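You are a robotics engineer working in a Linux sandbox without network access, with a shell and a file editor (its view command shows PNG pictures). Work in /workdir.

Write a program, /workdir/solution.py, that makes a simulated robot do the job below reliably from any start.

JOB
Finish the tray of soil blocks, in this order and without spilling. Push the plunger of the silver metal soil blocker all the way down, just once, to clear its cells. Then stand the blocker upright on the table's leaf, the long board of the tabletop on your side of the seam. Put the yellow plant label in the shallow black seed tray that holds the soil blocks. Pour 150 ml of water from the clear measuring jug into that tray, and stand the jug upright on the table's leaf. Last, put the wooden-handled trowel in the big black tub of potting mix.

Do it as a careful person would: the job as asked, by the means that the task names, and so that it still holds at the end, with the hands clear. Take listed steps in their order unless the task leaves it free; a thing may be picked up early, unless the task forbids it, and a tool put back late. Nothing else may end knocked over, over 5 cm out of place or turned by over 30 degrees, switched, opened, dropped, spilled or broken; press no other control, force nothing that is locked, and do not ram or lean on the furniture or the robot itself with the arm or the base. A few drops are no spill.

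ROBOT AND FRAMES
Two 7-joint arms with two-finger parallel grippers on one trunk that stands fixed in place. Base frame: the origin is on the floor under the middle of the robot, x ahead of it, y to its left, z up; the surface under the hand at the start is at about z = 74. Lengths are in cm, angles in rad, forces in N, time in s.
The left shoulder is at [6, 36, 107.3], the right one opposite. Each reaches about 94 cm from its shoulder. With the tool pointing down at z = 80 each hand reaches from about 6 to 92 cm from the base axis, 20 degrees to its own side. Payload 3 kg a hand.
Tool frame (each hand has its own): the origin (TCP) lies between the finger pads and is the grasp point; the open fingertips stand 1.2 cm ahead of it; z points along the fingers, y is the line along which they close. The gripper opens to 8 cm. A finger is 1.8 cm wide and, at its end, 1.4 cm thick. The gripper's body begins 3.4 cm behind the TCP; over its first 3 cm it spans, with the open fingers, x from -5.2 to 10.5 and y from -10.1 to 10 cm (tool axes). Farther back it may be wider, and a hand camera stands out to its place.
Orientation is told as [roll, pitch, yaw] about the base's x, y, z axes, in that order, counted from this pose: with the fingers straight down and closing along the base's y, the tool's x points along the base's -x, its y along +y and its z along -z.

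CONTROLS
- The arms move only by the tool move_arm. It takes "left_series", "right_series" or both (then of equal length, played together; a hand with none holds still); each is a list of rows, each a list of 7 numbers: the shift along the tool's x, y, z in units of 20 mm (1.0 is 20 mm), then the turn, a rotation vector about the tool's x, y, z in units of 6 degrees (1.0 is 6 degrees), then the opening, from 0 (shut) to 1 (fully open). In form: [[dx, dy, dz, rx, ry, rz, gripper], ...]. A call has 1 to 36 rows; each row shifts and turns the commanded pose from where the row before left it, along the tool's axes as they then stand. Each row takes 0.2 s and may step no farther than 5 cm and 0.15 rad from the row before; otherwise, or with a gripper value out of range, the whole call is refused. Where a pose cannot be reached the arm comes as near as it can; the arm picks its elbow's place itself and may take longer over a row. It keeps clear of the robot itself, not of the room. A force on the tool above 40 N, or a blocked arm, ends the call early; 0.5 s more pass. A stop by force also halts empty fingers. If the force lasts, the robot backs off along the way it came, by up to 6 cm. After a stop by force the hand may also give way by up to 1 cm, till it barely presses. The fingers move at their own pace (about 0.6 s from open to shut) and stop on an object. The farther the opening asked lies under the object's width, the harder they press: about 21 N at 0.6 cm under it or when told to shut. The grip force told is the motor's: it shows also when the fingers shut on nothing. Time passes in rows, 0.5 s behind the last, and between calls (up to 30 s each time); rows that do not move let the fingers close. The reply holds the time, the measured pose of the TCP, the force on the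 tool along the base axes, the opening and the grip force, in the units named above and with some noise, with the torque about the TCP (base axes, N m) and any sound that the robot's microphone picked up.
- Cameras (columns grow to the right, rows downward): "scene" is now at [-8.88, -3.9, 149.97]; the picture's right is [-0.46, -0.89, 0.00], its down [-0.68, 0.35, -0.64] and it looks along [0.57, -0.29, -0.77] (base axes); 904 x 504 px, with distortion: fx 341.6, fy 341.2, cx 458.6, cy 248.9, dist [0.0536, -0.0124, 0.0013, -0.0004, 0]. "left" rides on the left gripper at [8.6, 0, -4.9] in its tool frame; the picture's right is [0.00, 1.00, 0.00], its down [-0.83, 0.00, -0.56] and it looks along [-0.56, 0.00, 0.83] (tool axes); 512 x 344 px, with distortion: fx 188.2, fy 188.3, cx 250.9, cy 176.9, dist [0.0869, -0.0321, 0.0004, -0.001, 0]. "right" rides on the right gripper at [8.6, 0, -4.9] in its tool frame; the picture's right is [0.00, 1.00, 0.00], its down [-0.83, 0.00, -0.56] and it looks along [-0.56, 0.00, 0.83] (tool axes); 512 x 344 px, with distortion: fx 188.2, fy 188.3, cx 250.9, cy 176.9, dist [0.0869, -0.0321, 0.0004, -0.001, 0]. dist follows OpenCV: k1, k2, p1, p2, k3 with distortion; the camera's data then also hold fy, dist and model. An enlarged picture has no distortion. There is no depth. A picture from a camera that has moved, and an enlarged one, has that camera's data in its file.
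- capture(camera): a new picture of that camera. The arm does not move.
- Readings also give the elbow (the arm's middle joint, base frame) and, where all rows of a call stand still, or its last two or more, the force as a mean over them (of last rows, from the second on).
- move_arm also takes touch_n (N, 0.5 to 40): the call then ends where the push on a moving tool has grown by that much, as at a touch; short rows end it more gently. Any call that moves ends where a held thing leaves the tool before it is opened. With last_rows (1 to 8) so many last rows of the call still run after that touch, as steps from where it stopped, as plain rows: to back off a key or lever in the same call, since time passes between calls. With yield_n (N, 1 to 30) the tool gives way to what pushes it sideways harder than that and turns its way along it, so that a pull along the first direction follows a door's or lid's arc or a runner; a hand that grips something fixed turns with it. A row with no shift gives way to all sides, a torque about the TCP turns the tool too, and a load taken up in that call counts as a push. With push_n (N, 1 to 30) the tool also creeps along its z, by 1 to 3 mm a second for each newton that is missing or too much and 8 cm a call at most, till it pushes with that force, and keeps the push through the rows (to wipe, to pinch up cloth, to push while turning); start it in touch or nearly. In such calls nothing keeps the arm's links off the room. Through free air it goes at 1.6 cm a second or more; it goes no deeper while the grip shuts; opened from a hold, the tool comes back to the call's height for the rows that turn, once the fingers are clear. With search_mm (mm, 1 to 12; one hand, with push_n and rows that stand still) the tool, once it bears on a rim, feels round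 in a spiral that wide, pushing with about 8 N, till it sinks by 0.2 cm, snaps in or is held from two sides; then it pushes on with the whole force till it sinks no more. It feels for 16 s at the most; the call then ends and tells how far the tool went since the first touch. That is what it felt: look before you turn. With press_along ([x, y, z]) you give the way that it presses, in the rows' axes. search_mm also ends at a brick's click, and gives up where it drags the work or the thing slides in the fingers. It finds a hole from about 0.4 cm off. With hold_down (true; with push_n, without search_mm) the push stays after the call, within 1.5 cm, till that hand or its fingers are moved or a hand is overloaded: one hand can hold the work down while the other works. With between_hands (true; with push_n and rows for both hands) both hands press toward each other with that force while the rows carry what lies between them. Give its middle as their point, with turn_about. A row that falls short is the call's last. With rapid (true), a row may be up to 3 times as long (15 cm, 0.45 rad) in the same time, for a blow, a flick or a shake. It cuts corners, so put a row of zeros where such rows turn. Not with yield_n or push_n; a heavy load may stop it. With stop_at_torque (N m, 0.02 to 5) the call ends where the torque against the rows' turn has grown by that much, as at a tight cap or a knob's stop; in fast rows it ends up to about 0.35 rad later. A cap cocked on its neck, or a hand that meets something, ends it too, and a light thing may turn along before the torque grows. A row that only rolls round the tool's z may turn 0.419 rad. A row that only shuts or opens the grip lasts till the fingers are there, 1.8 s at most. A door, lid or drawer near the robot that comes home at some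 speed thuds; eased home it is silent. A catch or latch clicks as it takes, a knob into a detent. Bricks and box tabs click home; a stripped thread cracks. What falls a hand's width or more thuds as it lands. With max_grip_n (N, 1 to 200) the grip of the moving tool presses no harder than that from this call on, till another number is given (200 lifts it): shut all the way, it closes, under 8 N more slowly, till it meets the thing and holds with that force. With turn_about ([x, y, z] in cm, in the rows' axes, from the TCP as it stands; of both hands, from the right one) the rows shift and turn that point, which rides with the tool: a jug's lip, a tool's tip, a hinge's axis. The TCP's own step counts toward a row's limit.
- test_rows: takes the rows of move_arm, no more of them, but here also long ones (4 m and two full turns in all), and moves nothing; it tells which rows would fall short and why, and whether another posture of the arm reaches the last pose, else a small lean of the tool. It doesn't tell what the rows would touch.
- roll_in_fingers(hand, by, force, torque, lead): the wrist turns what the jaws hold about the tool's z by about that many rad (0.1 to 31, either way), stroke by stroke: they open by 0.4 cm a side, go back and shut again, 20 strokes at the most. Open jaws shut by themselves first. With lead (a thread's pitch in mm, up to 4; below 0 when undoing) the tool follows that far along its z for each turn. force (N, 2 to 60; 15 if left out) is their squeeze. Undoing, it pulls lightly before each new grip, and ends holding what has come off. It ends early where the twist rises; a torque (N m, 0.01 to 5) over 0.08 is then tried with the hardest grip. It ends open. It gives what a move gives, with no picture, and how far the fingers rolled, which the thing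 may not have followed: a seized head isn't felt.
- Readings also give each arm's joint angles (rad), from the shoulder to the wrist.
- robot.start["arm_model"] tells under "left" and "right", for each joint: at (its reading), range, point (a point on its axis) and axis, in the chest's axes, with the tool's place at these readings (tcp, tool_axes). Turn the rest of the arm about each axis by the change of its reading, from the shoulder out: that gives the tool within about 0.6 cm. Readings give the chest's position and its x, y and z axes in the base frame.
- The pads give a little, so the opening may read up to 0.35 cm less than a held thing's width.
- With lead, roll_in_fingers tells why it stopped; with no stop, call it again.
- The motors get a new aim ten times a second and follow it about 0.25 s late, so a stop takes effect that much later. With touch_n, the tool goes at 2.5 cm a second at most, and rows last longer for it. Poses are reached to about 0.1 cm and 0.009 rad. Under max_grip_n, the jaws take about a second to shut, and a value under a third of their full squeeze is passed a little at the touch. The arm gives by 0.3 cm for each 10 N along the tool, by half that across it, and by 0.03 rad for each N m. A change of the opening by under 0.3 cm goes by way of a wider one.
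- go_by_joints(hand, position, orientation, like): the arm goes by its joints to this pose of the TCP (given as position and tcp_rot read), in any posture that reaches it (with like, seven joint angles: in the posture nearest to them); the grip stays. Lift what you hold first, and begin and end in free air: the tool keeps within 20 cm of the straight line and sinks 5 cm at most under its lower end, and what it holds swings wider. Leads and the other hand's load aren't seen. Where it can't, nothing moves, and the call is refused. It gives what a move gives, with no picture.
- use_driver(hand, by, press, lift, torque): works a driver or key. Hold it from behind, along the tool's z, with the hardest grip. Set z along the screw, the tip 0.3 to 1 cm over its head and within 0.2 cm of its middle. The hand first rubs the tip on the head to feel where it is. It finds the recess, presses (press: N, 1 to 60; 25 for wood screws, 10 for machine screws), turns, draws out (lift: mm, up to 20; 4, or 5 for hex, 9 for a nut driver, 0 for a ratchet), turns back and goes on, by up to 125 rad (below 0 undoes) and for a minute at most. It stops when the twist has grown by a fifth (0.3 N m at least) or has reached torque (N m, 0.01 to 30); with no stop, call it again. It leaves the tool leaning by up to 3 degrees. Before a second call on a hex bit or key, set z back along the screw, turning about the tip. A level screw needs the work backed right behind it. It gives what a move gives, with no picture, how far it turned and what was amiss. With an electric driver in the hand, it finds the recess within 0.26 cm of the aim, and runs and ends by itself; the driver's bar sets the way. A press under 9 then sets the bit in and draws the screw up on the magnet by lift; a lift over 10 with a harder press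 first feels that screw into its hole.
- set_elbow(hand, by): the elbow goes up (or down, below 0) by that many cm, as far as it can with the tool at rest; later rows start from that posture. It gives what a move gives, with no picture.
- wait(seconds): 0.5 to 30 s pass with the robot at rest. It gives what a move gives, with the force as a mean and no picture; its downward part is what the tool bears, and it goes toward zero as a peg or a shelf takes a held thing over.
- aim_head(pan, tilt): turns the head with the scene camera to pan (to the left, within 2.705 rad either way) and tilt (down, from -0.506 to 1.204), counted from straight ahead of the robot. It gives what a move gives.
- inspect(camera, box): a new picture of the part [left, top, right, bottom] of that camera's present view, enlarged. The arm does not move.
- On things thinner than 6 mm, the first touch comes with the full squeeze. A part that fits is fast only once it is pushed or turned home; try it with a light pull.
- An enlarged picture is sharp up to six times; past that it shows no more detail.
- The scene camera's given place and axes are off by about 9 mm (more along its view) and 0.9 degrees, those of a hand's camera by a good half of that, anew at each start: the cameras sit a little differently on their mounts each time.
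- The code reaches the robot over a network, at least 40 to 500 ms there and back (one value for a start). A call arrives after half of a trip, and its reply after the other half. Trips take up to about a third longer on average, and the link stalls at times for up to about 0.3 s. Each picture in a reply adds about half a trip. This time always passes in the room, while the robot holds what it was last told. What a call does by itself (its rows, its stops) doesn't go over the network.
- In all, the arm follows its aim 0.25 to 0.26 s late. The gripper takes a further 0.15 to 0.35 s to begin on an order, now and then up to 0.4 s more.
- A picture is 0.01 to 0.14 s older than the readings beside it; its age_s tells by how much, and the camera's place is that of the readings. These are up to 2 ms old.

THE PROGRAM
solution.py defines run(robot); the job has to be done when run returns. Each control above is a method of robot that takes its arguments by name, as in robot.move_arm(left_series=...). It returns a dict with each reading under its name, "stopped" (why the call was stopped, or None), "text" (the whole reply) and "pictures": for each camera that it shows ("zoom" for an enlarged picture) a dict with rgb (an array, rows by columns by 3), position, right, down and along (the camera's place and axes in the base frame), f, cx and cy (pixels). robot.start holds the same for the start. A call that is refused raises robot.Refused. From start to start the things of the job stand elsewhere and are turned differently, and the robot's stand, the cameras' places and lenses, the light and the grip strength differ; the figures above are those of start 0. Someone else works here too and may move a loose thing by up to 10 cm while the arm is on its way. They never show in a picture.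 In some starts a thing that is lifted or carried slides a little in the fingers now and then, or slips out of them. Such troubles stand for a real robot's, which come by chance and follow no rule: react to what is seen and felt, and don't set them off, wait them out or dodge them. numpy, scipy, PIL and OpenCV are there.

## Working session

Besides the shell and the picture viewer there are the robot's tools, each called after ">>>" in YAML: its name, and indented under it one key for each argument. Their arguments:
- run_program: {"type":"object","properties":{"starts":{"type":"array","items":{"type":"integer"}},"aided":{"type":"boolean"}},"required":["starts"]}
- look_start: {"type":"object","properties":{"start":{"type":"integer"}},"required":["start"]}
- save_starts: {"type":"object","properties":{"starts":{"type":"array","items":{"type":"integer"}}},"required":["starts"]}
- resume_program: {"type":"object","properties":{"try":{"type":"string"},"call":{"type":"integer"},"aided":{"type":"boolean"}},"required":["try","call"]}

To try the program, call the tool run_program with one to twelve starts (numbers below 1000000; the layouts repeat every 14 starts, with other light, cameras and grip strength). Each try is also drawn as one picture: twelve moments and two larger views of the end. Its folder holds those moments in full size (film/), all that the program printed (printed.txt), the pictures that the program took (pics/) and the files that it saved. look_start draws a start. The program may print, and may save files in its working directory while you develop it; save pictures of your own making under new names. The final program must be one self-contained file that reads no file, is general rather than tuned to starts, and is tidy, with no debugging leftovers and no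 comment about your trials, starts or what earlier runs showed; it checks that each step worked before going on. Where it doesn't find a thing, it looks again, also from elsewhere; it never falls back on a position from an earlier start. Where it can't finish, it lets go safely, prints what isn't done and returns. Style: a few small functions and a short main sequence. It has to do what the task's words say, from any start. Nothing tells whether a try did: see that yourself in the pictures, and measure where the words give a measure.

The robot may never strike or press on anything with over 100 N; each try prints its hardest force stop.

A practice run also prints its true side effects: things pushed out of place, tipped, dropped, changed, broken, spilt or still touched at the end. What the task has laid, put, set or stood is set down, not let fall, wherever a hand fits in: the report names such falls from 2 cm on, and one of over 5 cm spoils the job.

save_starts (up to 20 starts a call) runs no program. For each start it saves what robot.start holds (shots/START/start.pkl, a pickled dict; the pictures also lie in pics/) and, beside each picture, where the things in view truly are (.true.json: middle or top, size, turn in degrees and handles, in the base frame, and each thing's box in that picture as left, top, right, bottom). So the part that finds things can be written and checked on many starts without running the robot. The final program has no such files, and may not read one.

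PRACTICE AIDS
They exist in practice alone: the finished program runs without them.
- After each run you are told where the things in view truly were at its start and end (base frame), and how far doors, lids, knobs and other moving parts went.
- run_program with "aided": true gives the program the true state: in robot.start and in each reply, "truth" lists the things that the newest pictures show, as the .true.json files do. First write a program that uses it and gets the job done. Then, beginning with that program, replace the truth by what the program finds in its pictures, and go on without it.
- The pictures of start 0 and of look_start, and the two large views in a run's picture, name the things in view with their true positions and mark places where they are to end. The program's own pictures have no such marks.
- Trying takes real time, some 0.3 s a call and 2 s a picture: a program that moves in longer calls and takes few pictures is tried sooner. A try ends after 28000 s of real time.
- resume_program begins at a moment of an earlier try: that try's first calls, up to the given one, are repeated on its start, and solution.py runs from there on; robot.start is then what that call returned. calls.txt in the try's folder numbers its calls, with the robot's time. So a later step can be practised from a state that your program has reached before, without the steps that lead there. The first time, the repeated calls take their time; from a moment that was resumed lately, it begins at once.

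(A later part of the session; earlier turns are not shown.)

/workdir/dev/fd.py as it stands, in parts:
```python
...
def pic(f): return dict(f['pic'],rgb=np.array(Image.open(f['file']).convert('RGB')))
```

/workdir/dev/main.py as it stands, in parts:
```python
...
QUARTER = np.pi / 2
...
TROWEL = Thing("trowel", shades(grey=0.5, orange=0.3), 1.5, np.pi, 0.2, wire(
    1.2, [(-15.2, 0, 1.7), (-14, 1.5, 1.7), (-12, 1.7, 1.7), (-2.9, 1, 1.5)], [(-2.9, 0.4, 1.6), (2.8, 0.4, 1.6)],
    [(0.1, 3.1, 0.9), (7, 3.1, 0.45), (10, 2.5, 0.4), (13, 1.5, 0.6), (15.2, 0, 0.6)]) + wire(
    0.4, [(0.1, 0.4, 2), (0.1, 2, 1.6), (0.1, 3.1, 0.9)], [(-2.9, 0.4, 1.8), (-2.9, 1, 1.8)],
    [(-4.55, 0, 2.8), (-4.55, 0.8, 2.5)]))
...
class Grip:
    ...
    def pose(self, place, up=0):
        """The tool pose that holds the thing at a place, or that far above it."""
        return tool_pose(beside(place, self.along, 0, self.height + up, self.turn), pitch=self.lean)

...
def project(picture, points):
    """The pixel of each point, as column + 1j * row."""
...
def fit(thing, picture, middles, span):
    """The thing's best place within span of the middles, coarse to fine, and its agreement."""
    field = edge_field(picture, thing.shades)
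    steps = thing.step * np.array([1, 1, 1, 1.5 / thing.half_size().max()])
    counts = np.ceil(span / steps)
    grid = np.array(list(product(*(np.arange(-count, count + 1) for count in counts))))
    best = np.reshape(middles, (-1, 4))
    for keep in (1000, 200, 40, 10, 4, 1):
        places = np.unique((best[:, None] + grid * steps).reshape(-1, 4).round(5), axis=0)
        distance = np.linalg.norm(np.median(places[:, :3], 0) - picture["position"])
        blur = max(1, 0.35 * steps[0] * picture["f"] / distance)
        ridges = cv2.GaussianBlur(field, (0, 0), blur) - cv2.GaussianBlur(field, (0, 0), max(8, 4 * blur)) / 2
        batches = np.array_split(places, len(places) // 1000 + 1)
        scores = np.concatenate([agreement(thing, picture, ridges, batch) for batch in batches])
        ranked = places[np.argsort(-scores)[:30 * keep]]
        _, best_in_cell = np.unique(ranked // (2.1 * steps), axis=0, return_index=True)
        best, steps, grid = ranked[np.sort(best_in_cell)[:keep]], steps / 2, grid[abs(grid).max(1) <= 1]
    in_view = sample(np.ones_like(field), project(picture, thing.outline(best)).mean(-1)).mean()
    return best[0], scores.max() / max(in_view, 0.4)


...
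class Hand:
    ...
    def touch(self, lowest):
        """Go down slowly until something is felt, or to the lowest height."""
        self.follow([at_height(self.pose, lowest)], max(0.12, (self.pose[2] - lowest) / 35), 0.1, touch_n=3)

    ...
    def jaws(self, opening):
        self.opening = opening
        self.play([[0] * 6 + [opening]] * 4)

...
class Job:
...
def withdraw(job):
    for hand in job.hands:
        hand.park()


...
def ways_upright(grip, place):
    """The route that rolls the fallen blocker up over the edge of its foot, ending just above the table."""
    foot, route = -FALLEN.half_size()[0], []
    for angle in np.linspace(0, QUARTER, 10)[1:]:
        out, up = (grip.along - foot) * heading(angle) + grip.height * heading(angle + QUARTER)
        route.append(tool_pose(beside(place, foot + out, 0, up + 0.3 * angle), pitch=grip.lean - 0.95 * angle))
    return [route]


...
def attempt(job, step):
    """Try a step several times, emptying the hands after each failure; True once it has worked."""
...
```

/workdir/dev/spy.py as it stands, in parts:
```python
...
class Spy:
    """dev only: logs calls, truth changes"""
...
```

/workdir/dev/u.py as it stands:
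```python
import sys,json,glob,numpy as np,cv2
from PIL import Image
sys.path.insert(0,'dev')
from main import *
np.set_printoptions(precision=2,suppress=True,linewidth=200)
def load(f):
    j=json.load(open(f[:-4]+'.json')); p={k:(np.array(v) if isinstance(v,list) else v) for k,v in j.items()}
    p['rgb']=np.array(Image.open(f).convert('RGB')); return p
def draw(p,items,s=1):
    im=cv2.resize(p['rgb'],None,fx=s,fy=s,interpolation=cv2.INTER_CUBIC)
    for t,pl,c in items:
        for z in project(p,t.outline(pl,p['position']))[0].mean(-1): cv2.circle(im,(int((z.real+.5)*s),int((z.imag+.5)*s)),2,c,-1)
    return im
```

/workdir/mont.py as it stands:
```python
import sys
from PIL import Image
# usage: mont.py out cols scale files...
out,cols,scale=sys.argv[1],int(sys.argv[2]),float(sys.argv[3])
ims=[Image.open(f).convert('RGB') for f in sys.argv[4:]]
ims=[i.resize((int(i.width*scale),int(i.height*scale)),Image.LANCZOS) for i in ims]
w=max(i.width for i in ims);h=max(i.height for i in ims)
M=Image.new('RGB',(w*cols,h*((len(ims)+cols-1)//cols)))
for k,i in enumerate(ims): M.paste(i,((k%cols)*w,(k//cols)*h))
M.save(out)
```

```bash
cd /workdir; ./sp 034_start162 "STEP stand" XXXX 170 | grep  "FIT\|TROUBLE\|STEP\|CHOSE\|would fall\|TRUE\|stopped" | head -120
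```

```text
STEP stand_blocker
FIT has_fallen/stand_blocker blocker [32.78 81.14 74.   -0.13] q 0.22 err [ -3.82  -2.56 -10.73] 0.5s
FIT has_fallen/stand_blocker blocker [36.89 87.28 74.    1.61] q 0.50 err [ 0.29  3.58 89.44] 1.3s
CHOSE blocker clr -5.8 6 left turn 0.00 lean 0.30 [36.52 95.87 87.15  0.    0.3   1.61] [37.58 71.15 96.57  0.   -1.19  1.61] r [67 67 66 65 63 61 58 55 53 50 47] tw [1.3
FIT see/approach blocker [36.52 87.34 74.    1.61] q 0.53 err [-0.08  3.64 89.04] 0.8s
CHOSE blocker clr -5.8 6 left turn 0.00 lean 0.30 [36.21 95.94 87.15  0.    0.3   1.61] [37.09 71.2  96.57  0.   -1.19  1.61] r [67 67 66 65 63 61 58 55 52 49 46] tw [1.3
FIT check_unmoved/lower_onto blocker [36.39 87.53 74.    1.61] q 0.45 err [-0.21  3.83 89.04] 0.1s
      TRUE soil blocker [36.8 79.1 83.4] -176.0 18
      TRUE soil blocker [37.1 73.4 85.0] -176.0 10
  #32 move l 201.7 [37.15 71.18 94.99] [-0.01 -1.18 1.61] [0.1 -0.5 -6.7] gap 0.62 30.8 q [1.0 1.2 -1.2 2.8 0.9 -0.2 0.8] stopped in row 16 (left hand): the force on the 
      TRUE soil blocker [37.2 73.3 83.3] -176.0 10
      TRUE soil blocker [36.9 74.5 82.7] -176.0 0
FIT has_fallen/raise_blocker blocker [36.72 74.3  74.    3.2 ] q 0.41 err [-0.18 -0.2  -0.39] 0.5s
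FIT has_fallen/raise_blocker blocker [45.53 91.7  74.    4.7 ] q 0.22 err [ 8.63 17.2  85.18] 1.3s
FIT where/find_afresh blocker [36.72 75.61 74.    3.2 ] q 0.40 err [-0.18  1.11 -0.78] 0.8s
FIT where/find_afresh blocker [36.67 75.61 74.    3.2 ] q 0.40 err [-0.23  1.11 -0.39] 0.8s
FIT see/look_closer blocker [36.81 74.44 74.    3.19] q 0.47 err [-0.09 -0.06 -1.18] 0.5s
      TRUE soil blocker [37.9 60.3 76.7] -173.0 90
      TRUE plant label [37.2 38.0 74.1] -74.0 0
STEP stand_blocker
FIT has_fallen/stand_blocker blocker [34.14 63.38 74.    3.26] q 0.30 err [-3.76  2.98 -0.26] 0.5s
FIT has_fallen/stand_blocker blocker [38.06 56.06 74.    4.82] q 0.49 err [ 0.16 -4.34 88.93] 1.3s
CHOSE blocker clr -6.8 6 left turn 0.00 lean 0.30 [38.95 47.51 87.15  0.    0.3   4.82] [36.39 72.13 96.57  0.   -1.19  4.82] r [34 34 35 35 36 37 38 40 42 44 47] tw [-1.
FIT see/approach blocker [38.43 56.88 74.    4.82] q 0.52 err [ 0.53 -3.52 88.93] 0.8s
CHOSE blocker clr -6.5 6 left turn 0.00 lean 0.30 [39.32 48.32 87.15  0.    0.3   4.82] [36.77 72.94 96.57  0.   -1.19  4.82] r [35 35 35 36 36 37 39 40 43 45 48] tw [-1.
FIT check_unmoved/lower_onto blocker [38.62 56.75 74.    4.82] q 0.40 err [ 0.72 -3.65 88.93] 0.1s
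      TRUE soil blocker [37.7 65.7 83.3] -177.0 20
      TRUE soil blocker [37.2 71.3 84.5] -177.0 9
  #63 move l 281.9 [36.99 73.06 95.16] [0.0 -1.19 -1.47] [0.3 0.6 -3.9] gap 0.59 31.1 q [-0.9 0.6 -0.2 1.7 0.6 2.0 -2.8] stopped in row 14 (left hand): the force on the t
      TRUE soil blocker [37.2 71.2 83.2] -177.0 9
      TRUE soil blocker [37.2 69.9 82.7] -176.0 0
FIT has_fallen/raise_blocker blocker [36.91 69.75 74.    6.34] q 0.41 err [-0.29 -0.15 -0.81] 0.5s
FIT has_fallen/raise_blocker blocker [58.64 88.81 74.    9.67] q 0.17 err [21.44 18.91 10.13] 1.3s
FIT where/find_afresh blocker [36.95 71.06 74.    6.34] q 0.44 err [-0.25  1.16 -0.81] 0.8s
FIT where/find_afresh blocker [36.95 71.02 74.    6.34] q 0.44 err [-0.25  1.12 -0.81] 0.8s
CHOSE blocker clr 5.0 8 left turn 0.00 lean 0.00 [ 36.95  71.02 108.5    0.     0.     6.34] [34.94 69.37 98.    0.    0.    0.58] r [46 46 46 46 44 44 44] tw [-0.0 0.5] 
FIT see/approach blocker [37.09 69.85 74.    6.33] q 0.43 err [-0.11 -0.05 -1.59] 0.5s
CHOSE blocker clr 5.0 32 left turn 0.00 lean 0.00 [ 37.09  69.85 108.5    0.     0.     6.33] [34.94 69.37 98.    0.    0.    0.58] r [45 45 45 45 44 44 44] tw [-0.0 0.5]
FIT check_unmoved/lower_onto blocker [37.09 69.89 74.    6.33] q 0.34 err [-0.11 -0.01 -1.59] 0.1s
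      TRUE soil blocker [37.6 69.9 86.3] -177.0 1
      TRUE soil blocker [37.8 69.9 93.7] -177.0 2
CHOSE blocker clr 5.0 2 left turn 0.00 lean 0.00 [ 34.94  69.37 109.     0.     0.     0.58] [34.94 69.37 98.    0.    0.    0.58] r [44 44 44] tw [0.5 0.5] 0.0s
      TRUE soil blocker [35.4 69.9 88.6] -146.0 2
  #87 move l 334.3 [34.9 69.49 98.04] [0.0 0.00 0.58] [-0.4 -1.1 -6.7] gap 0.6 31.1 q [-0.4 -0.2 -0.5 2.5 -0.1 0.8 -0.2] stopped in row 22 (left hand): the force on the t
      TRUE soil blocker [35.1 69.6 82.8] -146.0 0
FIT see/put blocker [35.04 69.44 74.    0.57] q 0.44 err [-0.06 -0.16 -1.49] 0.5s
FIT see/look_closer blocker [34.95 69.54 74.    0.56] q 0.45 err [-0.15 -0.06 -1.88] 0.5s
      TRUE soil blocker [42.4 58.8 76.7] -144.0 90
STEP stand_blocker
FIT has_fallen/stand_blocker blocker [41.6  57.16 74.    0.6 ] q 0.26 err [-0.8  -1.64 -1.54] 0.5s
FIT has_fallen/stand_blocker blocker [44.57 55.1  74.   -0.96] q 0.48 err [ 2.17 -3.7  88.98] 1.2s
CHOSE blocker clr -5.1 6 left turn 0.00 lean 0.55 [49.5  48.05 87.15  0.    0.55 -0.96] [35.31 68.33 96.57  0.   -0.94 -0.96] r [45 45 44 44 43 43 42 42 42 42 43] tw [-0.
FIT see/approach blocker [44.57 55.97 74.   -0.95] q 0.54 err [ 2.17 -2.83 89.77] 0.8s
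CHOSE blocker clr -4.8 6 left turn 0.00 lean 0.55 [49.6  49.   87.15  0.    0.55 -0.95] [35.13 69.08 96.57  0.   -0.94 -0.95] r [45 45 45 44 44 43 43 43 43 43 44] tw [-0.
FIT check_unmoved/lower_onto blocker [44.76 56.1  74.   -0.95] q 0.41 err [ 2.36 -2.7  89.77] 0.1s
      TRUE soil blocker [39.4 63.4 83.3] -147.0 20
      TRUE soil blocker [36.3 67.8 84.6] -147.0 8
  #112 move l 396.3 [35.32 69.23 95.22] [-0.00 -0.93 -0.95] [1.7 0.6 -4.6] gap 0.66 30.8 q [-0.6 0.2 -0.5 2.3 0.8 1.4 -2.6] stopped in row 14 (left hand): the force on th
      TRUE soil blocker [36.4 67.8 83.2] -147.0 9
      TRUE soil blocker [37.0 66.8 82.7] -147.0 0
FIT has_fallen/raise_blocker blocker [36.54 66.59 74.    0.56] q 0.52 err [-0.46 -0.21 -1.14] 0.5s
FIT has_fallen/raise_blocker blocker [45.26 91.33 74.   -1.58] q 0.22 err [ 8.26 24.53 56.64] 1.4s
FIT where/find_afresh blocker [36.68 67.86 74.    0.56] q 0.48 err [-0.32  1.06 -0.75] 0.9s
FIT where/find_afresh blocker [36.68 67.86 74.    0.56] q 0.47 err [-0.32  1.06 -0.75] 0.9s
CHOSE blocker clr 5.0 8 left turn 0.00 lean 0.00 [ 36.68  67.86 108.5    0.     0.     0.56] [34.94 69.37 98.    0.    0.   -0.62] r [44 44 44 44 44 44 44] tw [0.5 -0.7] 
FIT see/approach blocker [36.91 66.59 74.    0.54] q 0.41 err [-0.09 -0.21 -1.92] 0.5s
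CHOSE blocker clr 5.0 8 left turn 0.00 lean 0.00 [ 36.91  66.59 108.5    0.     0.     0.54] [34.94 69.37 98.    0.    0.   -0.62] r [43 43 43 43 44 44 44] tw [0.5 -0.7] 
FIT check_unmoved/lower_onto blocker [37.1  66.59 74.    0.54] q 0.35 err [ 0.1  -0.21 -1.92] 0.1s
      TRUE soil blocker [37.4 66.8 86.2] -148.0 2
      TRUE soil blocker [37.5 66.9 93.6] -148.0 2
CHOSE blocker clr 5.0 2 left turn 0.00 lean 0.00 [ 34.94  69.37 109.     0.     0.    -0.62] [34.94 69.37 98.    0.    0.   -0.62] r [44 44 44] tw [-0.7 -0.7] 0.0s
      TRUE soil blocker [35.5 68.9 88.9] 146.0 2
  #136 move l 449.6 [34.95 69.27 98.23] [-0.00 0.00 -0.61] [-0.4 0.2 -7.6] gap 0.6 31.1 q [-0.2 -0.2 -0.7 2.5 -0.2 0.8 -1.3] stopped in row 22 (left hand): the force on t
      TRUE soil blocker [35.3 69.1 82.9] 146.0 1
FIT see/put blocker [35.04 69.27 74.   -0.61] q 0.42 err [-0.16  0.07 -0.67] 0.5s
FIT see/look_closer blocker [35.04 69.13 74.   -0.62] q 0.47 err [-0.16 -0.07 -1.46] 0.4s
      TRUE soil blocker [28.1 58.2 76.7] 147.0 90
STEP stand_blocker
FIT has_fallen/stand_blocker blocker [22.57 57.74 74.   -0.61] q 0.27 err [-5.53 -0.46 -1.67] 0.4s
FIT has_fallen/stand_blocker blocker [25.98 54.94 74.   -2.15] q 0.61 err [-2.12 -3.26 89.61] 1.2s
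  #150 left hand would fall short: row 5 6 7 8 9 10 (row 5: joint 2 4 at its end (1 is at the shoulder); short by 10.3 cm and 0.0 rad; another posture of the arm reaches 
  #151 left hand would fall short: row 4 5 6 7 8 9 10 11 (row 4: joint 2 4 at its end (1 is at the shoulder); short by 2.4 cm and 0.26 rad; another posture of the arm rea
  #152 left hand would fall short: row 4 5 6 7 8 9 10 11 12 (row 4: joint 2 4 at its end (1 is at the shoulder); short by 4.1 cm and 0.45 rad; another posture of the arm 
  #153 right hand would fall short: row 9 10 11 12 13 14 15 16 17 18 19 20 21 (row 9: the arm would meet the other arm; short by 8.1 cm and 0.22 rad; no clear posture rea
  #154 right hand would fall short: row 9 10 11 12 13 14 15 16 17 18 19 20 21 (row 9: the arm would meet the other arm; short by 1.2 cm and 0.03 rad; no clear posture rea
  #155 right hand would fall short: row 9 10 11 12 13 14 15 16 17 18 19 20 21 (row 9: the arm is stretched; short by 8.0 cm and 0.20 rad; no clear posture reaches the las
TROUBLE OutOfReach('no arm can make the move with the blocker')
FIT has_fallen/stand_blocker blocker [22.62 57.79 74.   -0.61] q 0.26 err [-5.48 -0.41 -1.67] 0.4s
FIT has_fallen/stand_blocker blocker [25.92 54.94 74.   -2.16] q 0.60 err [-2.18 -3.26 89.21] 1.0s
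  #158 left hand would fall short: row 5 6 7 8 9 10 (row 5: joint 2 4 at its end (1 is at the shoulder); short by 10.4 cm and 0.0 rad; another posture of the arm reaches 
  #159 left hand would fall short: row 4 5 6 7 8 9 10 11 (row 4: joint 2 4 at its end (1 is at the shoulder); short by 2.6 cm and 0.26 rad; another posture of the arm rea
  #160 left hand would fall short: row 4 5 6 7 8 9 10 11 12 (row 4: joint 2 4 at its end (1 is at the shoulder); short by 4.2 cm and 0.47 rad; another posture of the arm 
  #161 right hand would fall short: row 9 10 11 12 13 14 15 16 17 18 19 20 21 (row 9: the arm would meet the other arm; short by 8.2 cm and 0.24 rad; no clear posture rea
  #162 right hand would fall short: row 9 10 11 12 13 14 15 16 17 18 19 20 21 (row 9: the arm would meet the other arm; short by 1.2 cm and 0.03 rad; no clear posture rea
  #163 right hand would fall short: row 9 10 11 12 13 14 15 16 17 18 19 20 21 (row 9: the arm is stretched; short by 8.1 cm and 0.20 rad; no clear posture reaches the las
TROUBLE OutOfReach('no arm can make the move with the blocker')
FIT has_fallen/stand_blocker blocker [22.57 57.79 74.   -0.6 ] q 0.26 err [-5.53 -0.41 -1.28] 0.4s
FIT has_fallen/stand_blocker blocker [25.92 55.   74.   -2.15] q 0.59 err [-2.18 -3.2  89.61] 1.1s
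  #166 left hand would fall short: row 5 6 7 8 9 10 11 (row 5: joint 2 4 at its end (1 is at the shoulder); short by 10.6 cm and 0.0 rad; another posture of the arm reach
  #167 left hand would fall short: row 4 5 6 7 8 9 10 11 (row 4: joint 2 4 at its end (1 is at the shoulder); short by 2.6 cm and 0.26 rad; another posture of the arm rea
  #168 left hand would fall short: row 4 5 6 7 8 9 10 11 12 (row 4: joint 2 4 at its end (1 is at the shoulder); short by 4.3 cm and 0.47 rad; another posture of the arm 
  #169 right hand would fall short: row 9 10 11 12 13 14 15 16 17 18 19 20 21 (row 9: the arm would meet the other arm; short by 8.2 cm and 0.24 rad; no clear posture rea
  #170 right hand would fall short: row 9 10 11 12 13 14 15 16 17 18 19 20 21 (row 9: the arm would meet the other arm; short by 1.2 cm and 0.03 rad; no clear posture rea
  #171 right hand would fall short: row 9 10 11 12 13 14 15 16 17 18 19 20 21 (row 9: the arm is stretched; short by 7.2 cm and 0.19 rad; no clear posture reaches the las
TROUBLE OutOfReach('no arm can make the move with the blocker')
FIT has_fallen/stand_blocker blocker [22.62 57.74 74.   -0.6 ] q 0.27 err [-5.48 -0.46 -1.28] 0.4s
FIT has_fallen/stand_blocker blocker [25.98 54.94 74.   -2.15] q 0.61 err [-2.12 -3.26 89.61] 1.1s
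  #174 left hand would fall short: row 5 6 7 8 9 10 (row 5: joint 2 4 at its end (1 is at the shoulder); short by 10.4 cm and 0.0 rad; another posture of the arm reaches 
  #175 left hand would fall short: row 4 5 6 7 8 9 10 11 (row 4: joint 2 4 at its end (1 is at the shoulder); short by 2.5 cm and 0.24 rad; another posture of the arm rea
  #176 left hand would fall short: row 4 5 6 7 8 9 10 11 12 (row 4: joint 2 4 at its end (1 is at the shoulder); short by 4.1 cm and 0.45 rad; another posture of the arm 
  #177 right hand would fall short: row 9 10 11 12 13 14 15 16 17 18 19 20 21 (row 9: the arm would meet the other arm; short by 8.1 cm and 0.22 rad; no clear posture rea
  #178 right hand would fall short: row 9 10 11 12 13 14 15 16 17 18 19 20 21 (row 9: the arm would meet the other arm; short by 1.2 cm and 0.03 rad; no clear posture rea
  #179 right hand would fall short: row 9 10 11 12 13 14 15 16 17 18 19 20 21 (row 9: the arm is stretched; short by 8.0 cm and 0.20 rad; no clear posture reaches the las
TROUBLE OutOfReach('no arm can make the move with the blocker')
FIT has_fallen/stand_blocker blocker [22.57 57.79 74.   -0.6 ] q 0.26 err [-5.53 -0.41 -1.28] 0.3s
FIT has_fallen/stand_blocker blocker [25.98 54.94 74.   -2.15] q 0.61 err [-2.12 -3.26 89.61] 1.0s
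  #182 left hand would fall short: row 5 6 7 8 9 10 11 (row 5: joint 2 4 at its end (1 is at the shoulder); short by 10.2 cm and 0.0 rad; another posture of the arm reach
  #183 left hand would fall short: row 4 5 6 7 8 9 10 11 (row 4: joint 2 4 at its end (1 is at the shoulder); short by 2.4 cm and 0.24 rad; another posture of the arm rea
  #184 left hand would fall short: row 4 5 6 7 8 9 10 11 12 (row 4: joint 2 4 at its end (1 is at the shoulder); short by 4.1 cm and 0.45 rad; another posture of the arm 
  #185 right hand would fall short: row 9 10 11 12 13 14 15 16 17 18 19 20 21 (row 9: the arm would meet the other arm; short by 8.1 cm and 0.22 rad; no clear posture rea
```

```bash
cd /workdir; cat > /tmp/e.py <<'E'
import sys; sys.path.insert(0,'dev'); from ed import *
rep('np.linspace(0, QUARTER, 10)[1:]','np.radians(range(12, 90, 12))')
rep('grip.lean - 0.95 * angle','grip.lean - angle')
E
python3 /tmp/e.py; for f in runs/0{28,30,31}_*/spy.txt; do grep -m1 -B3 "stops so far" $f | sed -e 's/ q \[[^]]*\]//' -e 's/, / /g'| cut -c1-200 | sed "s/^/${f:5:12}/"; done; grep -h -B1 -A2 "lower_onto \(label\|trowel\)" runs/031_*/spy.txt | grep -v FIT | sed -e 's/ q \[[^]]*\]//' -e 's/, / /g' -e 's/stops so far[^|]*//'| cut -c1-120
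```

```text
028_start137CHOSE label clr 1.9 16 left turn 0.00 lean 0.00 [37.2  25.13 84.7   0.    0.   -2.52] [67.81 20.75 74.7   0.    0.   -1.63] r [33 33 33 33 41 47 54 57 63 63] tw [-1.4 -0.6] 0.0s
028_start137  #83 move l 182.1 [37.25 25.01 84.68] [0.0 -0.005 -2.519] [-1.1 -0.8 1.1] gap 4.81 0.1 
028_start137  #84 move l 190.1 [37.18 25.15 77.51] [-0.002 -0.005 -2.517] [-0.5 -0.6 0.0] gap 4.81 0.0 
028_start137  #85 move l 193.3 [37.18 25.18 75.25] [-0.002 -0.004 -2.517] [-0.8 0.1 0.5] gap 4.81 0.0 stops so far: 1 the hardest at 40 N | stopped in row 13 (left hand): the force on the tool passed its limit at
028_start153CHOSE trowel clr 5.0 432 right turn 0.00 lean 0.00 [ 36.73 -29.72  84.8    0.     0.     0.  ] [ 74.35 -29.21  82.3    0.     0.    -0.02] r [31 31 37 37 68 68 68] tw [-1.0 -0.9] 0.6s
028_start153  #165 move r 568.2 [36.74 -29.78 84.76] [0.0 -0.005 0.009] [0.4 -0.4 0.2] gap 4.82 0.0 
028_start153  #166 move r 576.0 [36.74 -29.62 77.65] [0.0 -0.005 0.009] [0.8 0.0 -0.9] gap 4.82 0.0 
028_start153  #167 move r 579.4 [36.69 -29.53 75.23] [0.0 -0.003 0.009] [-0.5 -0.7 0.6] gap 4.82 0.1 stops so far: 1 the hardest at 40 N | stopped in row 14 (right hand): the force on the tool passed its limit at
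031_start143CHOSE trowel clr 5.0 432 right turn 0.00 lean 0.25 [ 31.76 -24.75  84.8    0.     0.25   0.  ] [ 69.4  -24.07  82.3    0.     0.25  -0.02] r [28 28 37 37 64 64 64] tw [-1.2 -1.0] 0.6s
031_start143  #157 move r 526.2 [31.79 -24.74 84.72] [0.002 0.251 0.009] [0.8 -0.7 0.0] gap 4.76 0.1 
031_start143  #158 move r 533.9 [31.79 -24.86 75.88] [0.0 0.251 0.007] [-0.2 -0.6 0.4] gap 4.76 0.1 
031_start143  #159 move r 535.7 [31.81 -24.83 75.43] [0.0 0.251 0.009] [-0.1 0.2 0.0] gap 4.76 0.1 stops so far: 1 the hardest at 40 N | stopped in row 7 (right hand): the force on the tool passed its limit at 40
  #58 move l 152.9 [40.97 44.67 75.23] [0.002 0.002 -0.956] [1.0 -0.3 0.5] gap 4.84 0.1 stopped in row 12 (left hand): t
  #60 move l 155.6 [40.96 44.67 75.23] [0.002 0.002 -0.956] [-0.09 -0.27 0.01] gap 1.68 44.4 
  #61 move l 157.5 [41.05 44.61 77.65] [0.0 0.003 -0.956] [0.0 -0.3 -0.2] gap 1.68 44.2 
--
  #154 move r 573.6 [36.51 -18.52 75.24] [-0.002 0.0 -0.059] [0.5 -0.5 0.6] gap 4.84 0.1 stopped in row 13 (right hand):
  #156 move r 576.4 [36.51 -18.52 75.25] [-0.002 -0.002 -0.059] [-0.01 -0.27 0.44] gap 0.87 44.2 
  #157 move r 578.2 [36.65 -18.43 77.81] [-0.002 0.0 -0.059] [-0.2 0.4 -2.2] gap 0.87 43.8 
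--
  #63 move l 138.1 [31.4 14.63 75.25] [0.002 0.005 -1.548] [-0.5 -0.4 -0.6] gap 4.79 0.0 stopped in row 10 (left hand): 
  #65 move l 140.0 [31.47 14.63 75.24] [0.002 0.005 -1.548] [-0.07 0.03 0.18] gap 1.69 29.2 
      TRUE plant label [31.5 12.2 74.1] -89.0 0
--
  #159 move r 535.7 [31.81 -24.83 75.43] [0.0 0.251 0.009] [-0.1 0.2 0.0] gap 4.76 0.1 | stopped in row 7 (right hand): 
  #161 move r 537.8 [31.82 -24.84 75.43] [0.002 0.25 0.009] [0.09 -0.17 0.76] gap 0.88 29.3 
  #162 move r 539.4 [31.8 -24.73 77.8] [0.002 0.253 -0.002] [0.1 -0.3 -1.7] gap 0.88 28.7 
--
  #68 move l 146.2 [36.48 29.07 75.25] [0.0 -0.005 -1.107] [0.3 -0.3 0.2] gap 4.78 0.0 stopped in row 12 (left hand): th
  #70 move l 148.2 [36.49 29.08 75.25] [-0.002 -0.005 -1.107] [-0.03 -0.07 0.21] gap 1.67 29.9 
  #71 move l 149.8 [36.3 29.12 77.71] [0.002 0.0 -1.096] [0.4 0.4 0.2] gap 1.67 29.8 
--
  #168 move r 566.5 [36.85 -29.93 75.24] [0.002 -0.004 -0.01] [0.8 0.2 0.6] gap 4.82 0.0 stopped in row 10 (right hand):
  #170 move r 568.8 [36.86 -29.92 75.25] [0.002 -0.004 -0.01] [-0.04 -0.04 0.53] gap 0.89 30.6 
  #171 move r 570.4 [36.77 -29.8 77.69] [0.0 0.005 -0.009] [1.0 -0.4 -1.6] gap 0.89 30.1 
--
  #57 move l 141.2 [43.52 28.62 75.23] [0.0 -0.002 -2.028] [0.3 -0.1 0.1] gap 4.76 0.1 stopped in row 12 (left hand): th
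  #59 move l 143.4 [43.53 28.62 75.23] [0.0 -0.002 -2.028] [0.01 0.2 0.0] gap 1.68 42.9 
  #60 move l 145.1 [43.38 28.52 77.67] [0.0 -0.002 -2.028] [-0.1 0.3 0.2] gap 1.68 43.2 
--
  #159 move r 629.5 [31.91 -24.84 75.43] [0.0 0.249 0.007] [-0.9 0.6 2.5] gap 4.81 0.1 stopped in row 10 (right hand): t
  #161 move r 631.9 [31.92 -24.88 75.44] [0.0 0.249 0.007] [0.12 -0.14 0.56] gap 0.86 43.0 
  #162 move r 633.6 [31.6 -24.75 77.73] [0.0 0.252 -0.001] [-0.6 0.0 -1.7] gap 0.86 42.9 
```

```bash
cd /workdir; grep -n aim_head runs/032_start161/calls.txt | tr '\n' ';'; cat > dev/e17.py <<'E'
def run(robot):
    global SPY
    SPY=Spy(robot); job=Job(SPY); L,R=job.hands
    L.jaws(1); R.jaws(1)
    attempt(job,get_ready); attempt(job,lay_trowel); withdraw(job)
E
./mke e17
```

```text
7:7 11.3 s aim_head;24:24 64.8 s aim_head;47:47 121.4 s aim_head;85:85 216.5 s aim_head;140:140 524.0 s aim_head;156:156 563.6 s aim_head;172:172 602.6 s aim_head;
```

```bash
cd /workdir; sed -n 140,172p runs/032_start161/calls.txt | tr '\n' ';'; ls runs/032_start161/pics/*.png | xargs -n1 basename | tail -15 | tr '\n' ' '; python3 mont.py /tmp/a.png 3 1 $(ls runs/032_start161/pics/*right.png | tail -10 | sed -n '2p;3p;5p;6p;8p;9p')
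```

```text
140 524.0 s aim_head;141 524.1 s capture;142 532.9 s move_arm;143 533.1 s capture;144 534.4 s test_rows;145 538.4 s move_arm;146 538.6 s capture;147 540.6 s test_rows;148 541.5 s move_arm;149 549.4 s move_arm;150 551.8 s move_arm;151 552.0 s capture;152 554.1 s move_arm;153 556.1 s move_arm;154 561.4 s move_arm;155 562.4 s go_by_joints;156 563.6 s aim_head;157 563.9 s capture;158 571.5 s move_arm;159 571.7 s capture;160 573.0 s test_rows;161 577.0 s move_arm;162 577.2 s capture;163 578.8 s test_rows;164 579.7 s move_arm;165 587.6 s move_arm;166 590.7 s move_arm;167 590.9 s capture;168 593.1 s move_arm;169 595.0 s move_arm;170 600.4 s move_arm;171 601.3 s go_by_joints;172 602.6 s aim_head;125_left.png 169_left.png 173_scene.png 175_right.png 178_right.png 184_right.png 190_scene.png 192_right.png 195_right.png 200_right.png 207_scene.png 209_right.png 212_right.png 217_right.png 229_right.png 
```

View /tmp/a.png

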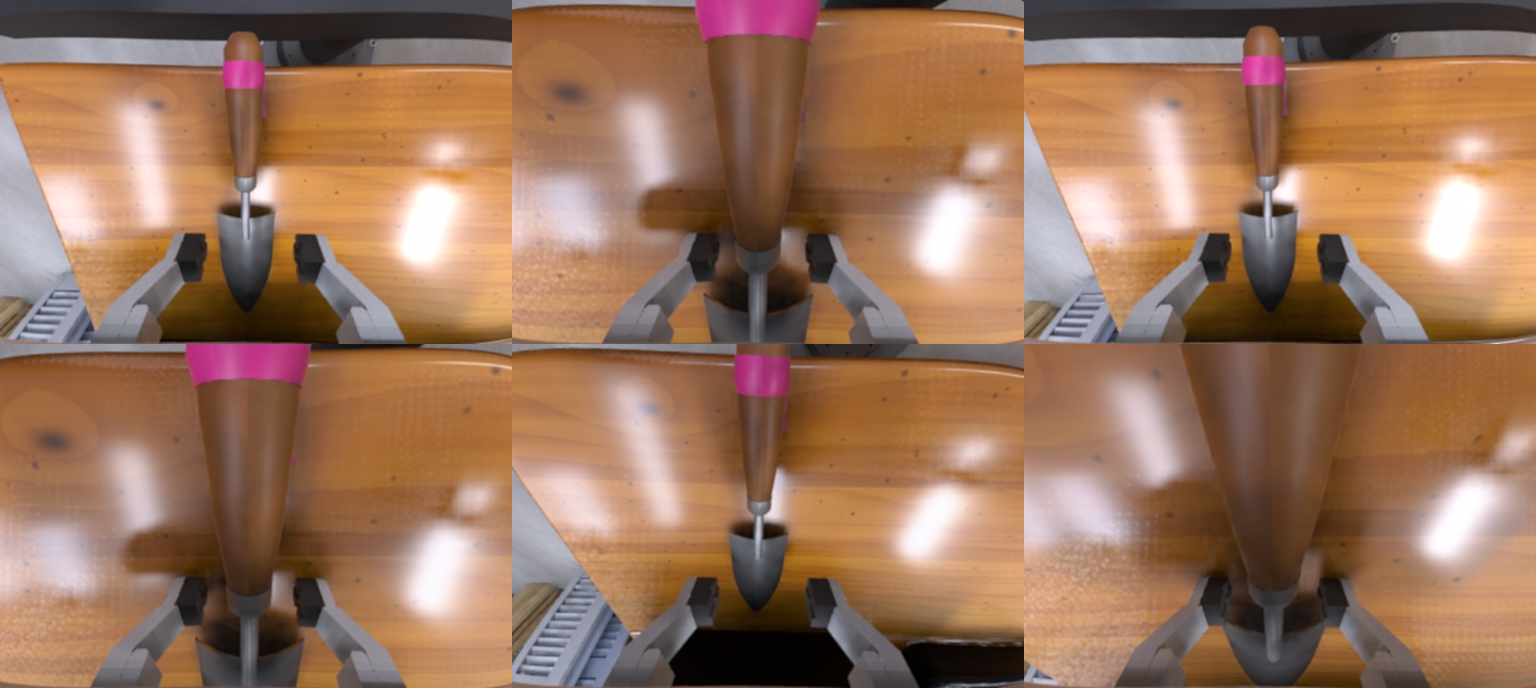

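```bash
cd /workdir; cat > /tmp/e.py <<'E'
import sys; sys.path.insert(0,'dev'); from ed import *
rep('max(0.12, (self.pose[2] - lowest) / 35)','max(0.05, (self.pose[2] - lowest) / 35)')
E
python3 /tmp/e.py; cat > dev/e17.py <<'E'
def run(robot):
    global SPY
    print({k:v for k,v in robot.start.items() if k.startswith('right_') or k=='stopped'})
    SPY=Spy(robot); job=Job(SPY); L,R=job.hands; R.posture=[0.096, -0.367, 0.077, 2.14, 0.028, 1.367, 0.161]
    L.jaws(1); R.jaws(1)
    attempt(job,get_ready); attempt(job,lay_trowel); withdraw(job)
E
./mke e17
```

```text
(no output)
```

>>> resume_program:
  try: "032_start161"
  call: 152
  aided: true

```text
start 161: the program ran to its end; ended at 744 s after 69 calls; force stops 3, the hardest at 40 N; side effects: none; picture: runs/035_start161/film.png
truly, at the start (base frame, cm): soil blocker plunger middle [69.4, 11.8, 85.1], slid to -0.0 (shut 0.0, open 5.3); soil blocker middle [69.3, 11.8, 83.2], turned -180.0 degrees; table leaf top [35.0, 30.0, 74.0], turned -180.0 degrees; plant label middle [48.1, 33.3, 74.1], turned 174.0 degrees; seed tray middle [81.3, 11.0, 77.2], turned 176.0 degrees; measuring jug middle [29.2, -9.1, 81.2], turned -10.0 degrees; garden trowel middle [33.1, -24.7, 74.6], turned -90.0 degrees; mixing tub middle [79.9, -24.5, 81.8], turned 178.0 degrees
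truly, at the end (base frame, cm): soil blocker plunger middle [34.8, 77.7, 84.7], slid to -0.0 (shut 0.0, open 5.3); soil blocker middle [34.7, 77.7, 82.7], turned 179.0 degrees; table leaf top [35.0, 30.0, 74.0], turned -180.0 degrees; seed tray middle [81.3, 11.0, 77.2], turned 176.0 degrees; measuring jug middle [35.8, 48.9, 81.2], turned 30.0 degrees; garden trowel middle [70.8, -24.2, 83.0], turned -93.0 degrees; mixing tub middle [79.9, -24.5, 81.8], turned 178.0 degrees
truly, parts that move: soil blocker plunger slides from 0 (shut) to 53 (open) mm: -0 at the start, -0 to 53 on the way, -0 at the end
{'stopped': None, 'right_position': [30.28, -24.49, 75.46], 'right_tcp_rot': [-0.004, 0.249, 0.002], 'right_contact_force': [0.2, 0.7, 1.5], 'right_mean force': [-0.15, 0.02, -0.01], 'right_moment': [0.02, -0.11, -0.02], 'right_finger_gap': 2.1, 'right_gripper_force': 37.1, 'right_joint angles': [-0.042, 0.258, 0.372, 2.922, -0.073, 0.22, 0.401], 'right_elbow': [21.53, -33.85, 136.0]}
lay_trowel: the fingers missed the trowel
lay_trowel: the fingers missed the trowel
```

```bash
cd /workdir; ./sp 035_start161 "STEP lay_trowel" XXXX 190 | head -40
```

```text
STEP lay_trowel
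  #11 move l 587.9 [48.04 52.11 119.85] [0.00 0.00 0.00] [-0.3 0.5 0.1] gap 7.98 0.1 q [-0.2 -0.4 -0.2 2.1 -0.1 1.4 -0.3] 
  #12 go_b l 588.8 [48.02 52.04 119.97] [0.00 0.00 0.00] [0.1 0.6 0.5] gap 7.98 0.1 q [-0.2 -0.4 -0.2 2.1 -0.1 1.4 -0.3] 
FIT where/find_afresh label [ 20.55 -27.42  74.    -1.48] q 0.25 err [-46.95 -35.22   9.46] 0.8s
FIT where/find_afresh trowel [ 31.56 -24.19  74.     0.02] q 0.51 err [-1.54  0.41  2.14] 5.6s
  #15 move r 599.9 [51.19 -23.17 109.92] [-0.00 -0.00 -0.00] [-0.5 0.2 -0.1] gap 7.96 0.1 q [0.1 -0.3 0.1 2.3 0.0 1.1 0.3] 
FIT see/look_closer tub [ 79.52 -24.53  74.    -0.05] q 0.36 err [-0.38 -0.03 -0.61] 0.3s
CHOSE trowel clr 5.0 432 right turn 0.00 lean 0.25 [ 30.16 -24.22  84.8    0.     0.25   0.02] [ 69.13 -24.06  82.3    0.     0.25  -0.05] r [26 26 38 38 64 64 64] tw [-1.2 -1.0] 0.6s
  #18 move r 605.8 [29.88 -23.86 84.8] [-0.00 0.25 0.01] [-0.1 0.0 0.2] gap 4.76 0.1 q [0.3 -0.2 0.2 3.0 0.3 0.6 0.2] 
FIT see/approach trowel [ 31.56 -24.52  74.    -0.01] q 0.35 err [-1.54  0.08  0.25] 0.9s
CHOSE trowel clr 5.0 432 right turn 0.00 lean 0.25 [ 30.16 -24.5   84.8    0.     0.25  -0.01] [ 69.13 -24.06  82.3    0.     0.25  -0.05] r [26 26 38 38 64 64 64] tw [-1.2 -1.0] 0.6s
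  #21 move r 608.7 [30.29 -24.51 84.79] [-0.00 0.24 -0.00] [0.5 0.3 0.2] gap 4.76 0.1 q [0.2 -0.2 0.2 3.0 0.3 0.6 0.2] 
  #22 move r 616.6 [30.4 -24.64 76.2] [-0.00 0.24 -0.00] [-0.5 0.3 -0.2] gap 4.76 0.0 q [0.2 0.2 0.2 2.9 0.3 0.2 0.2] 
  #23 move r 620.8 [30.36 -24.71 75.44] [-0.00 0.24 -0.00] [0.8 0.5 0.4] gap 4.76 0.1 q [0.2 0.2 0.2 2.9 0.3 0.2 0.2] | stopped in row 18 (right hand): the force on the tool passed its limit
FIT check_unmoved/lower_onto trowel [ 33.2  -24.56  74.    -0.01] q 0.41 err [0.1  0.04 0.25] 0.1s
  #25 move r 623.4 [30.36 -24.72 75.43] [-0.00 0.24 -0.00] [0.19 -0.21 0.2] gap 2.12 36.7 q [0.2 0.2 0.2 2.9 0.3 0.2 0.2] 
  #26 move r 625.3 [30.36 -24.72 75.43] [-0.00 0.24 -0.00] [0.19 -0.04 0.13] gap 4.79 0.0 q [0.2 0.2 0.2 2.9 0.3 0.2 0.2] 
TROUBLE Trouble('the fingers missed the trowel')
  #27 move r 630.6 [47.96 -51.93 119.75] [-0.00 0.00 0.00] [-0.1 0.6 0.3] gap 4.79 0.0 q [-0.0 -0.4 -0.3 2.1 -0.1 1.4 -0.3] 
  #28 go_b r 631.5 [47.96 -51.98 119.97] [-0.00 0.00 0.0] [0.0 -0.4 0.0] gap 4.79 0.0 q [-0.0 -0.4 -0.3 2.1 -0.1 1.4 -0.3] 
FIT where/find_afresh label [ 20.59 -27.7   74.    -1.45] q 0.25 err [-46.91 -35.5   11.07] 0.8s
FIT where/find_afresh trowel [ 31.56 -24.14  74.    -0.01] q 0.51 err [-1.64  0.56 -0.48] 5.5s
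  #31 move r 642.4 [51.42 -23.13 110.27] [0.00 -0.00 -0.00] [0.3 -0.4 0.4] gap 4.79 0.1 q [0.2 -0.3 0.1 2.3 0.0 1.1 0.3] 
FIT see/look_closer tub [ 79.61 -24.53  74.    -0.05] q 0.35 err [-0.29 -0.03 -0.85] 0.3s
CHOSE trowel clr 5.0 432 right turn 0.00 lean 0.25 [ 30.16 -24.13  84.8    0.     0.25  -0.01] [ 69.22 -24.02  82.3    0.     0.25  -0.05] r [26 26 38 38 64 64 64] tw [-1.3 -1.0] 0.6s
  #34 move r 647.8 [30.25 -24.27 84.62] [0.0 0.25 -0.00] [0.0 -0.5 0.2] gap 4.79 0.0 q [0.3 -0.2 0.1 3.0 0.2 0.6 0.2] 
FIT see/approach trowel [ 31.61 -24.66  74.    -0.  ] q 0.35 err [-1.59  0.04 -0.21] 0.8s
CHOSE trowel clr 5.0 432 right turn 0.00 lean 0.25 [ 30.21 -24.65  84.8    0.     0.25  -0.  ] [ 69.22 -24.02  82.3    0.     0.25  -0.05] r [26 26 38 38 64 64 64] tw [-1.2 -1.0] 0.6s
  #37 move r 650.7 [30.34 -24.66 84.71] [0.00 0.25 -0.00] [-0.3 0.2 0.3] gap 4.79 0.0 q [0.3 -0.2 0.1 3.0 0.2 0.6 0.2] 
  #38 move r 658.6 [30.31 -24.65 76.3] [0.00 0.25 -0.00] [-0.5 0.0 -0.1] gap 4.79 0.2 q [0.3 0.2 0.2 2.9 0.3 0.3 0.1] 
  #39 move r 663.2 [30.42 -24.69 75.44] [0.0 0.25 -0.00] [-0.3 0.1 -0.4] gap 4.79 0.1 q [0.3 0.2 0.2 2.9 0.3 0.2 0.1] | stopped in row 19 (right hand): the force on the tool changed by as mu
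FIT check_unmoved/lower_onto trowel [ 33.2 -24.7  74.   -0. ] q 0.44 err [ 0.   -0.   -0.21] 0.1s
  #41 move r 665.7 [30.42 -24.7 75.44] [0.00 0.24 -0.00] [-0.06 0.17 0.67] gap 2.08 37.3 q [0.3 0.2 0.2 2.9 0.3 0.2 0.1] 
  #42 move r 667.7 [30.42 -24.7 75.44] [0.00 0.24 -0.00] [0.14 0.04 0.04] gap 4.81 0.0 q [0.3 0.2 0.2 2.9 0.3 0.2 0.1] 
TROUBLE Trouble('the fingers missed the trowel')
  #43 move r 673.1 [48.14 -51.81 119.81] [-0.00 0.00 0.0] [0.1 -0.3 0.0] gap 4.81 0.0 q [0.0 -0.4 -0.3 2.1 -0.1 1.4 -0.3] 
  #44 go_b r 674.0 [48.01 -51.97 120.04] [-0.00 0.00 0.0] [-0.4 0.1 0.2] gap 4.81 0.1 q [0.0 -0.4 -0.3 2.1 -0.1 1.4 -0.3] 
FIT where/find_afresh label [ 20.55 -27.7   74.    -1.43] q 0.25 err [-46.95 -35.5   11.88] 0.8s
FIT where/find_afresh trowel [ 31.47 -24.33  74.     0.02] q 0.51 err [-1.63  0.37  1.41] 5.2s
  #47 move r 684.9 [51.64 -23.25 110.04] [-0.00 0.00 0.0] [0.3 -0.2 0.2] gap 4.81 0.0 q [0.2 -0.2 0.0 2.3 0.0 1.1 0.3] 
```

```bash
cd /workdir; cat dev/fd.py; cat > dev/t8.py <<'E'
import sys; sys.path.insert(0,'dev')
import fd
from u import *
F=[f for pat in ('022_*','028_*','03[015]_*') for f in fd.load('runs/'+pat,'trowel') if f['who']=='see/approach']
print(len(F))
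if __name__=='__main__':
  ims=[]
  for f in (F[-3],F[-4]):
    p=fd.pic(f); c=project(p,f['true'][None,:3])[0]; x,y=int(c.real*5),int(c.imag*5)
    for it in ([],[(TROWEL,f['true'],(0,255,0))],[(TROWEL,f['place'],(255,0,0))]):
        ims.append(cv2.copyMakeBorder(draw(p,it,5),500,500,0,0,0)[y+500-500:y+500+450,x-160:x+160])
  Image.fromarray(np.hstack(ims[:5])).save('/tmp/a.png')
E
python3 dev/t8.py
```

```text
import pickle,glob,os,sys,numpy as np
from PIL import Image
sys.path.insert(0,'dev')
def load(pattern,name=None):
    out=[]
    for d in sorted(glob.glob(pattern)):
        if not os.path.exists(d+'/fits.pkl'): continue
        F=pickle.load(open(d+'/fits.pkl','rb'))
        pics=[p for p in sorted(glob.glob(d+'/pics/*.png')) if not os.path.basename(p).startswith('000')]
        for f in F:
            if name and f['name']!=name: continue
            if f['idx']>=len(pics): continue
            f['file']=pics[f['idx']]; f['run']=d
            out.append(f)
    return out
def pic(f): return dict(f['pic'],rgb=np.array(Image.open(f['file']).convert('RGB')))
29
```

View /tmp/a.png

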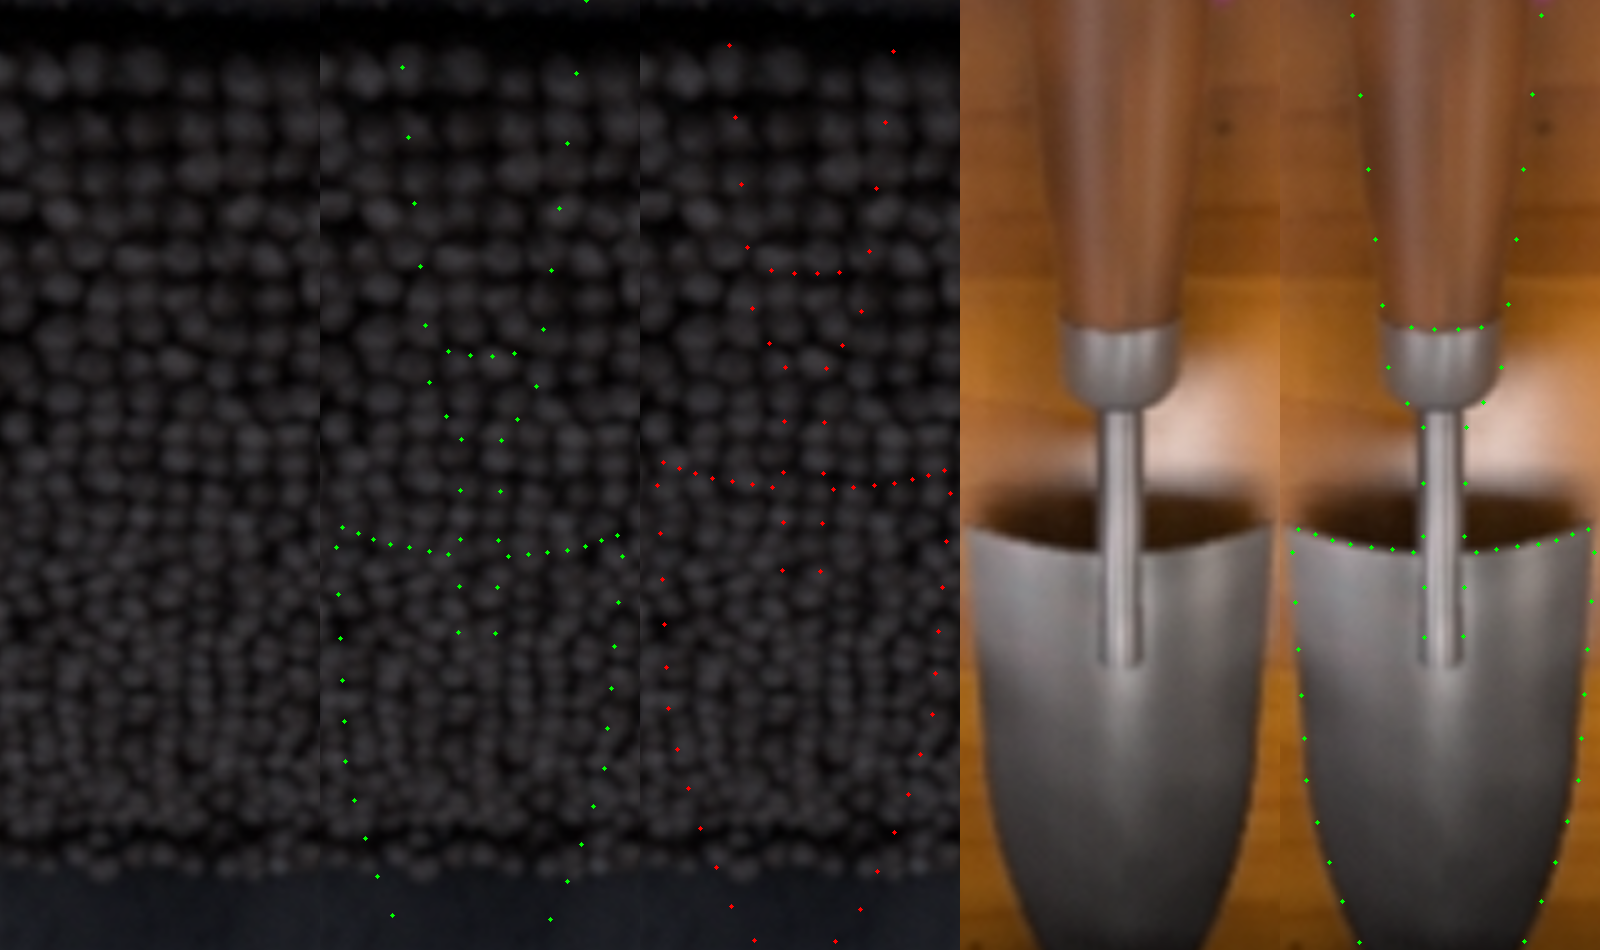

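```bash
cd /workdir; sed -i "s/^        for f in F:/        pics=pics[max(0,len(pics)-F[-1]['idx']-1):]\n        for f in F:/" dev/fd.py; cat > dev/t9.py <<'E'
import sys,time,inspect; sys.path.insert(0,'dev')
import fd, main as M
from u import *
src=inspect.getsource(M.fit)
F=[f for pat in ('022_*','028_*','03[015]_*') for f in fd.load('runs/'+pat,'trowel') if f['who']=='see/approach']
for name,a,b in [('now','2.1','2.1'),('1.4','2.1','1.4'),('0.9','2.1','0.9'),('wide','<= 1]','<= (1 if keep > 200 else 2)]')]:
    s=src.replace(a,b)
    if name=='wide': s=s.replace('best = np.reshape','full=grid; best = np.reshape').replace('grid[abs(grid)','full[abs(full)')
    exec(s,M.__dict__); t0=time.time(); R=[]
    for f in F:
        p,q=M.fit(TROWEL,fd.pic(f),f['middles'],f['span']); R.append((np.hypot(*(p-f['true'])[:2]),q))
    R=np.array(R); print(name,'%.1fs'%((time.time()-t0)/len(F)),'bad',R[R[:,0]>.5].round(2).tolist(),'q',np.percentile(R[:,1],[0,25,50]))
E
python3 dev/t9.py
```

```text
now 1.0s bad [[0.92, 0.32], [1.48, 0.34], [0.54, 0.32], [1.54, 0.35], [1.59, 0.35]] q [0.32 0.52 0.59]
1.4 1.0s bad [] q [0.49 0.53 0.59]
0.9 0.9s bad [] q [0.49 0.55 0.59]
wide 1.4s bad [[1.59, 0.35]] q [0.35 0.54 0.59]
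```

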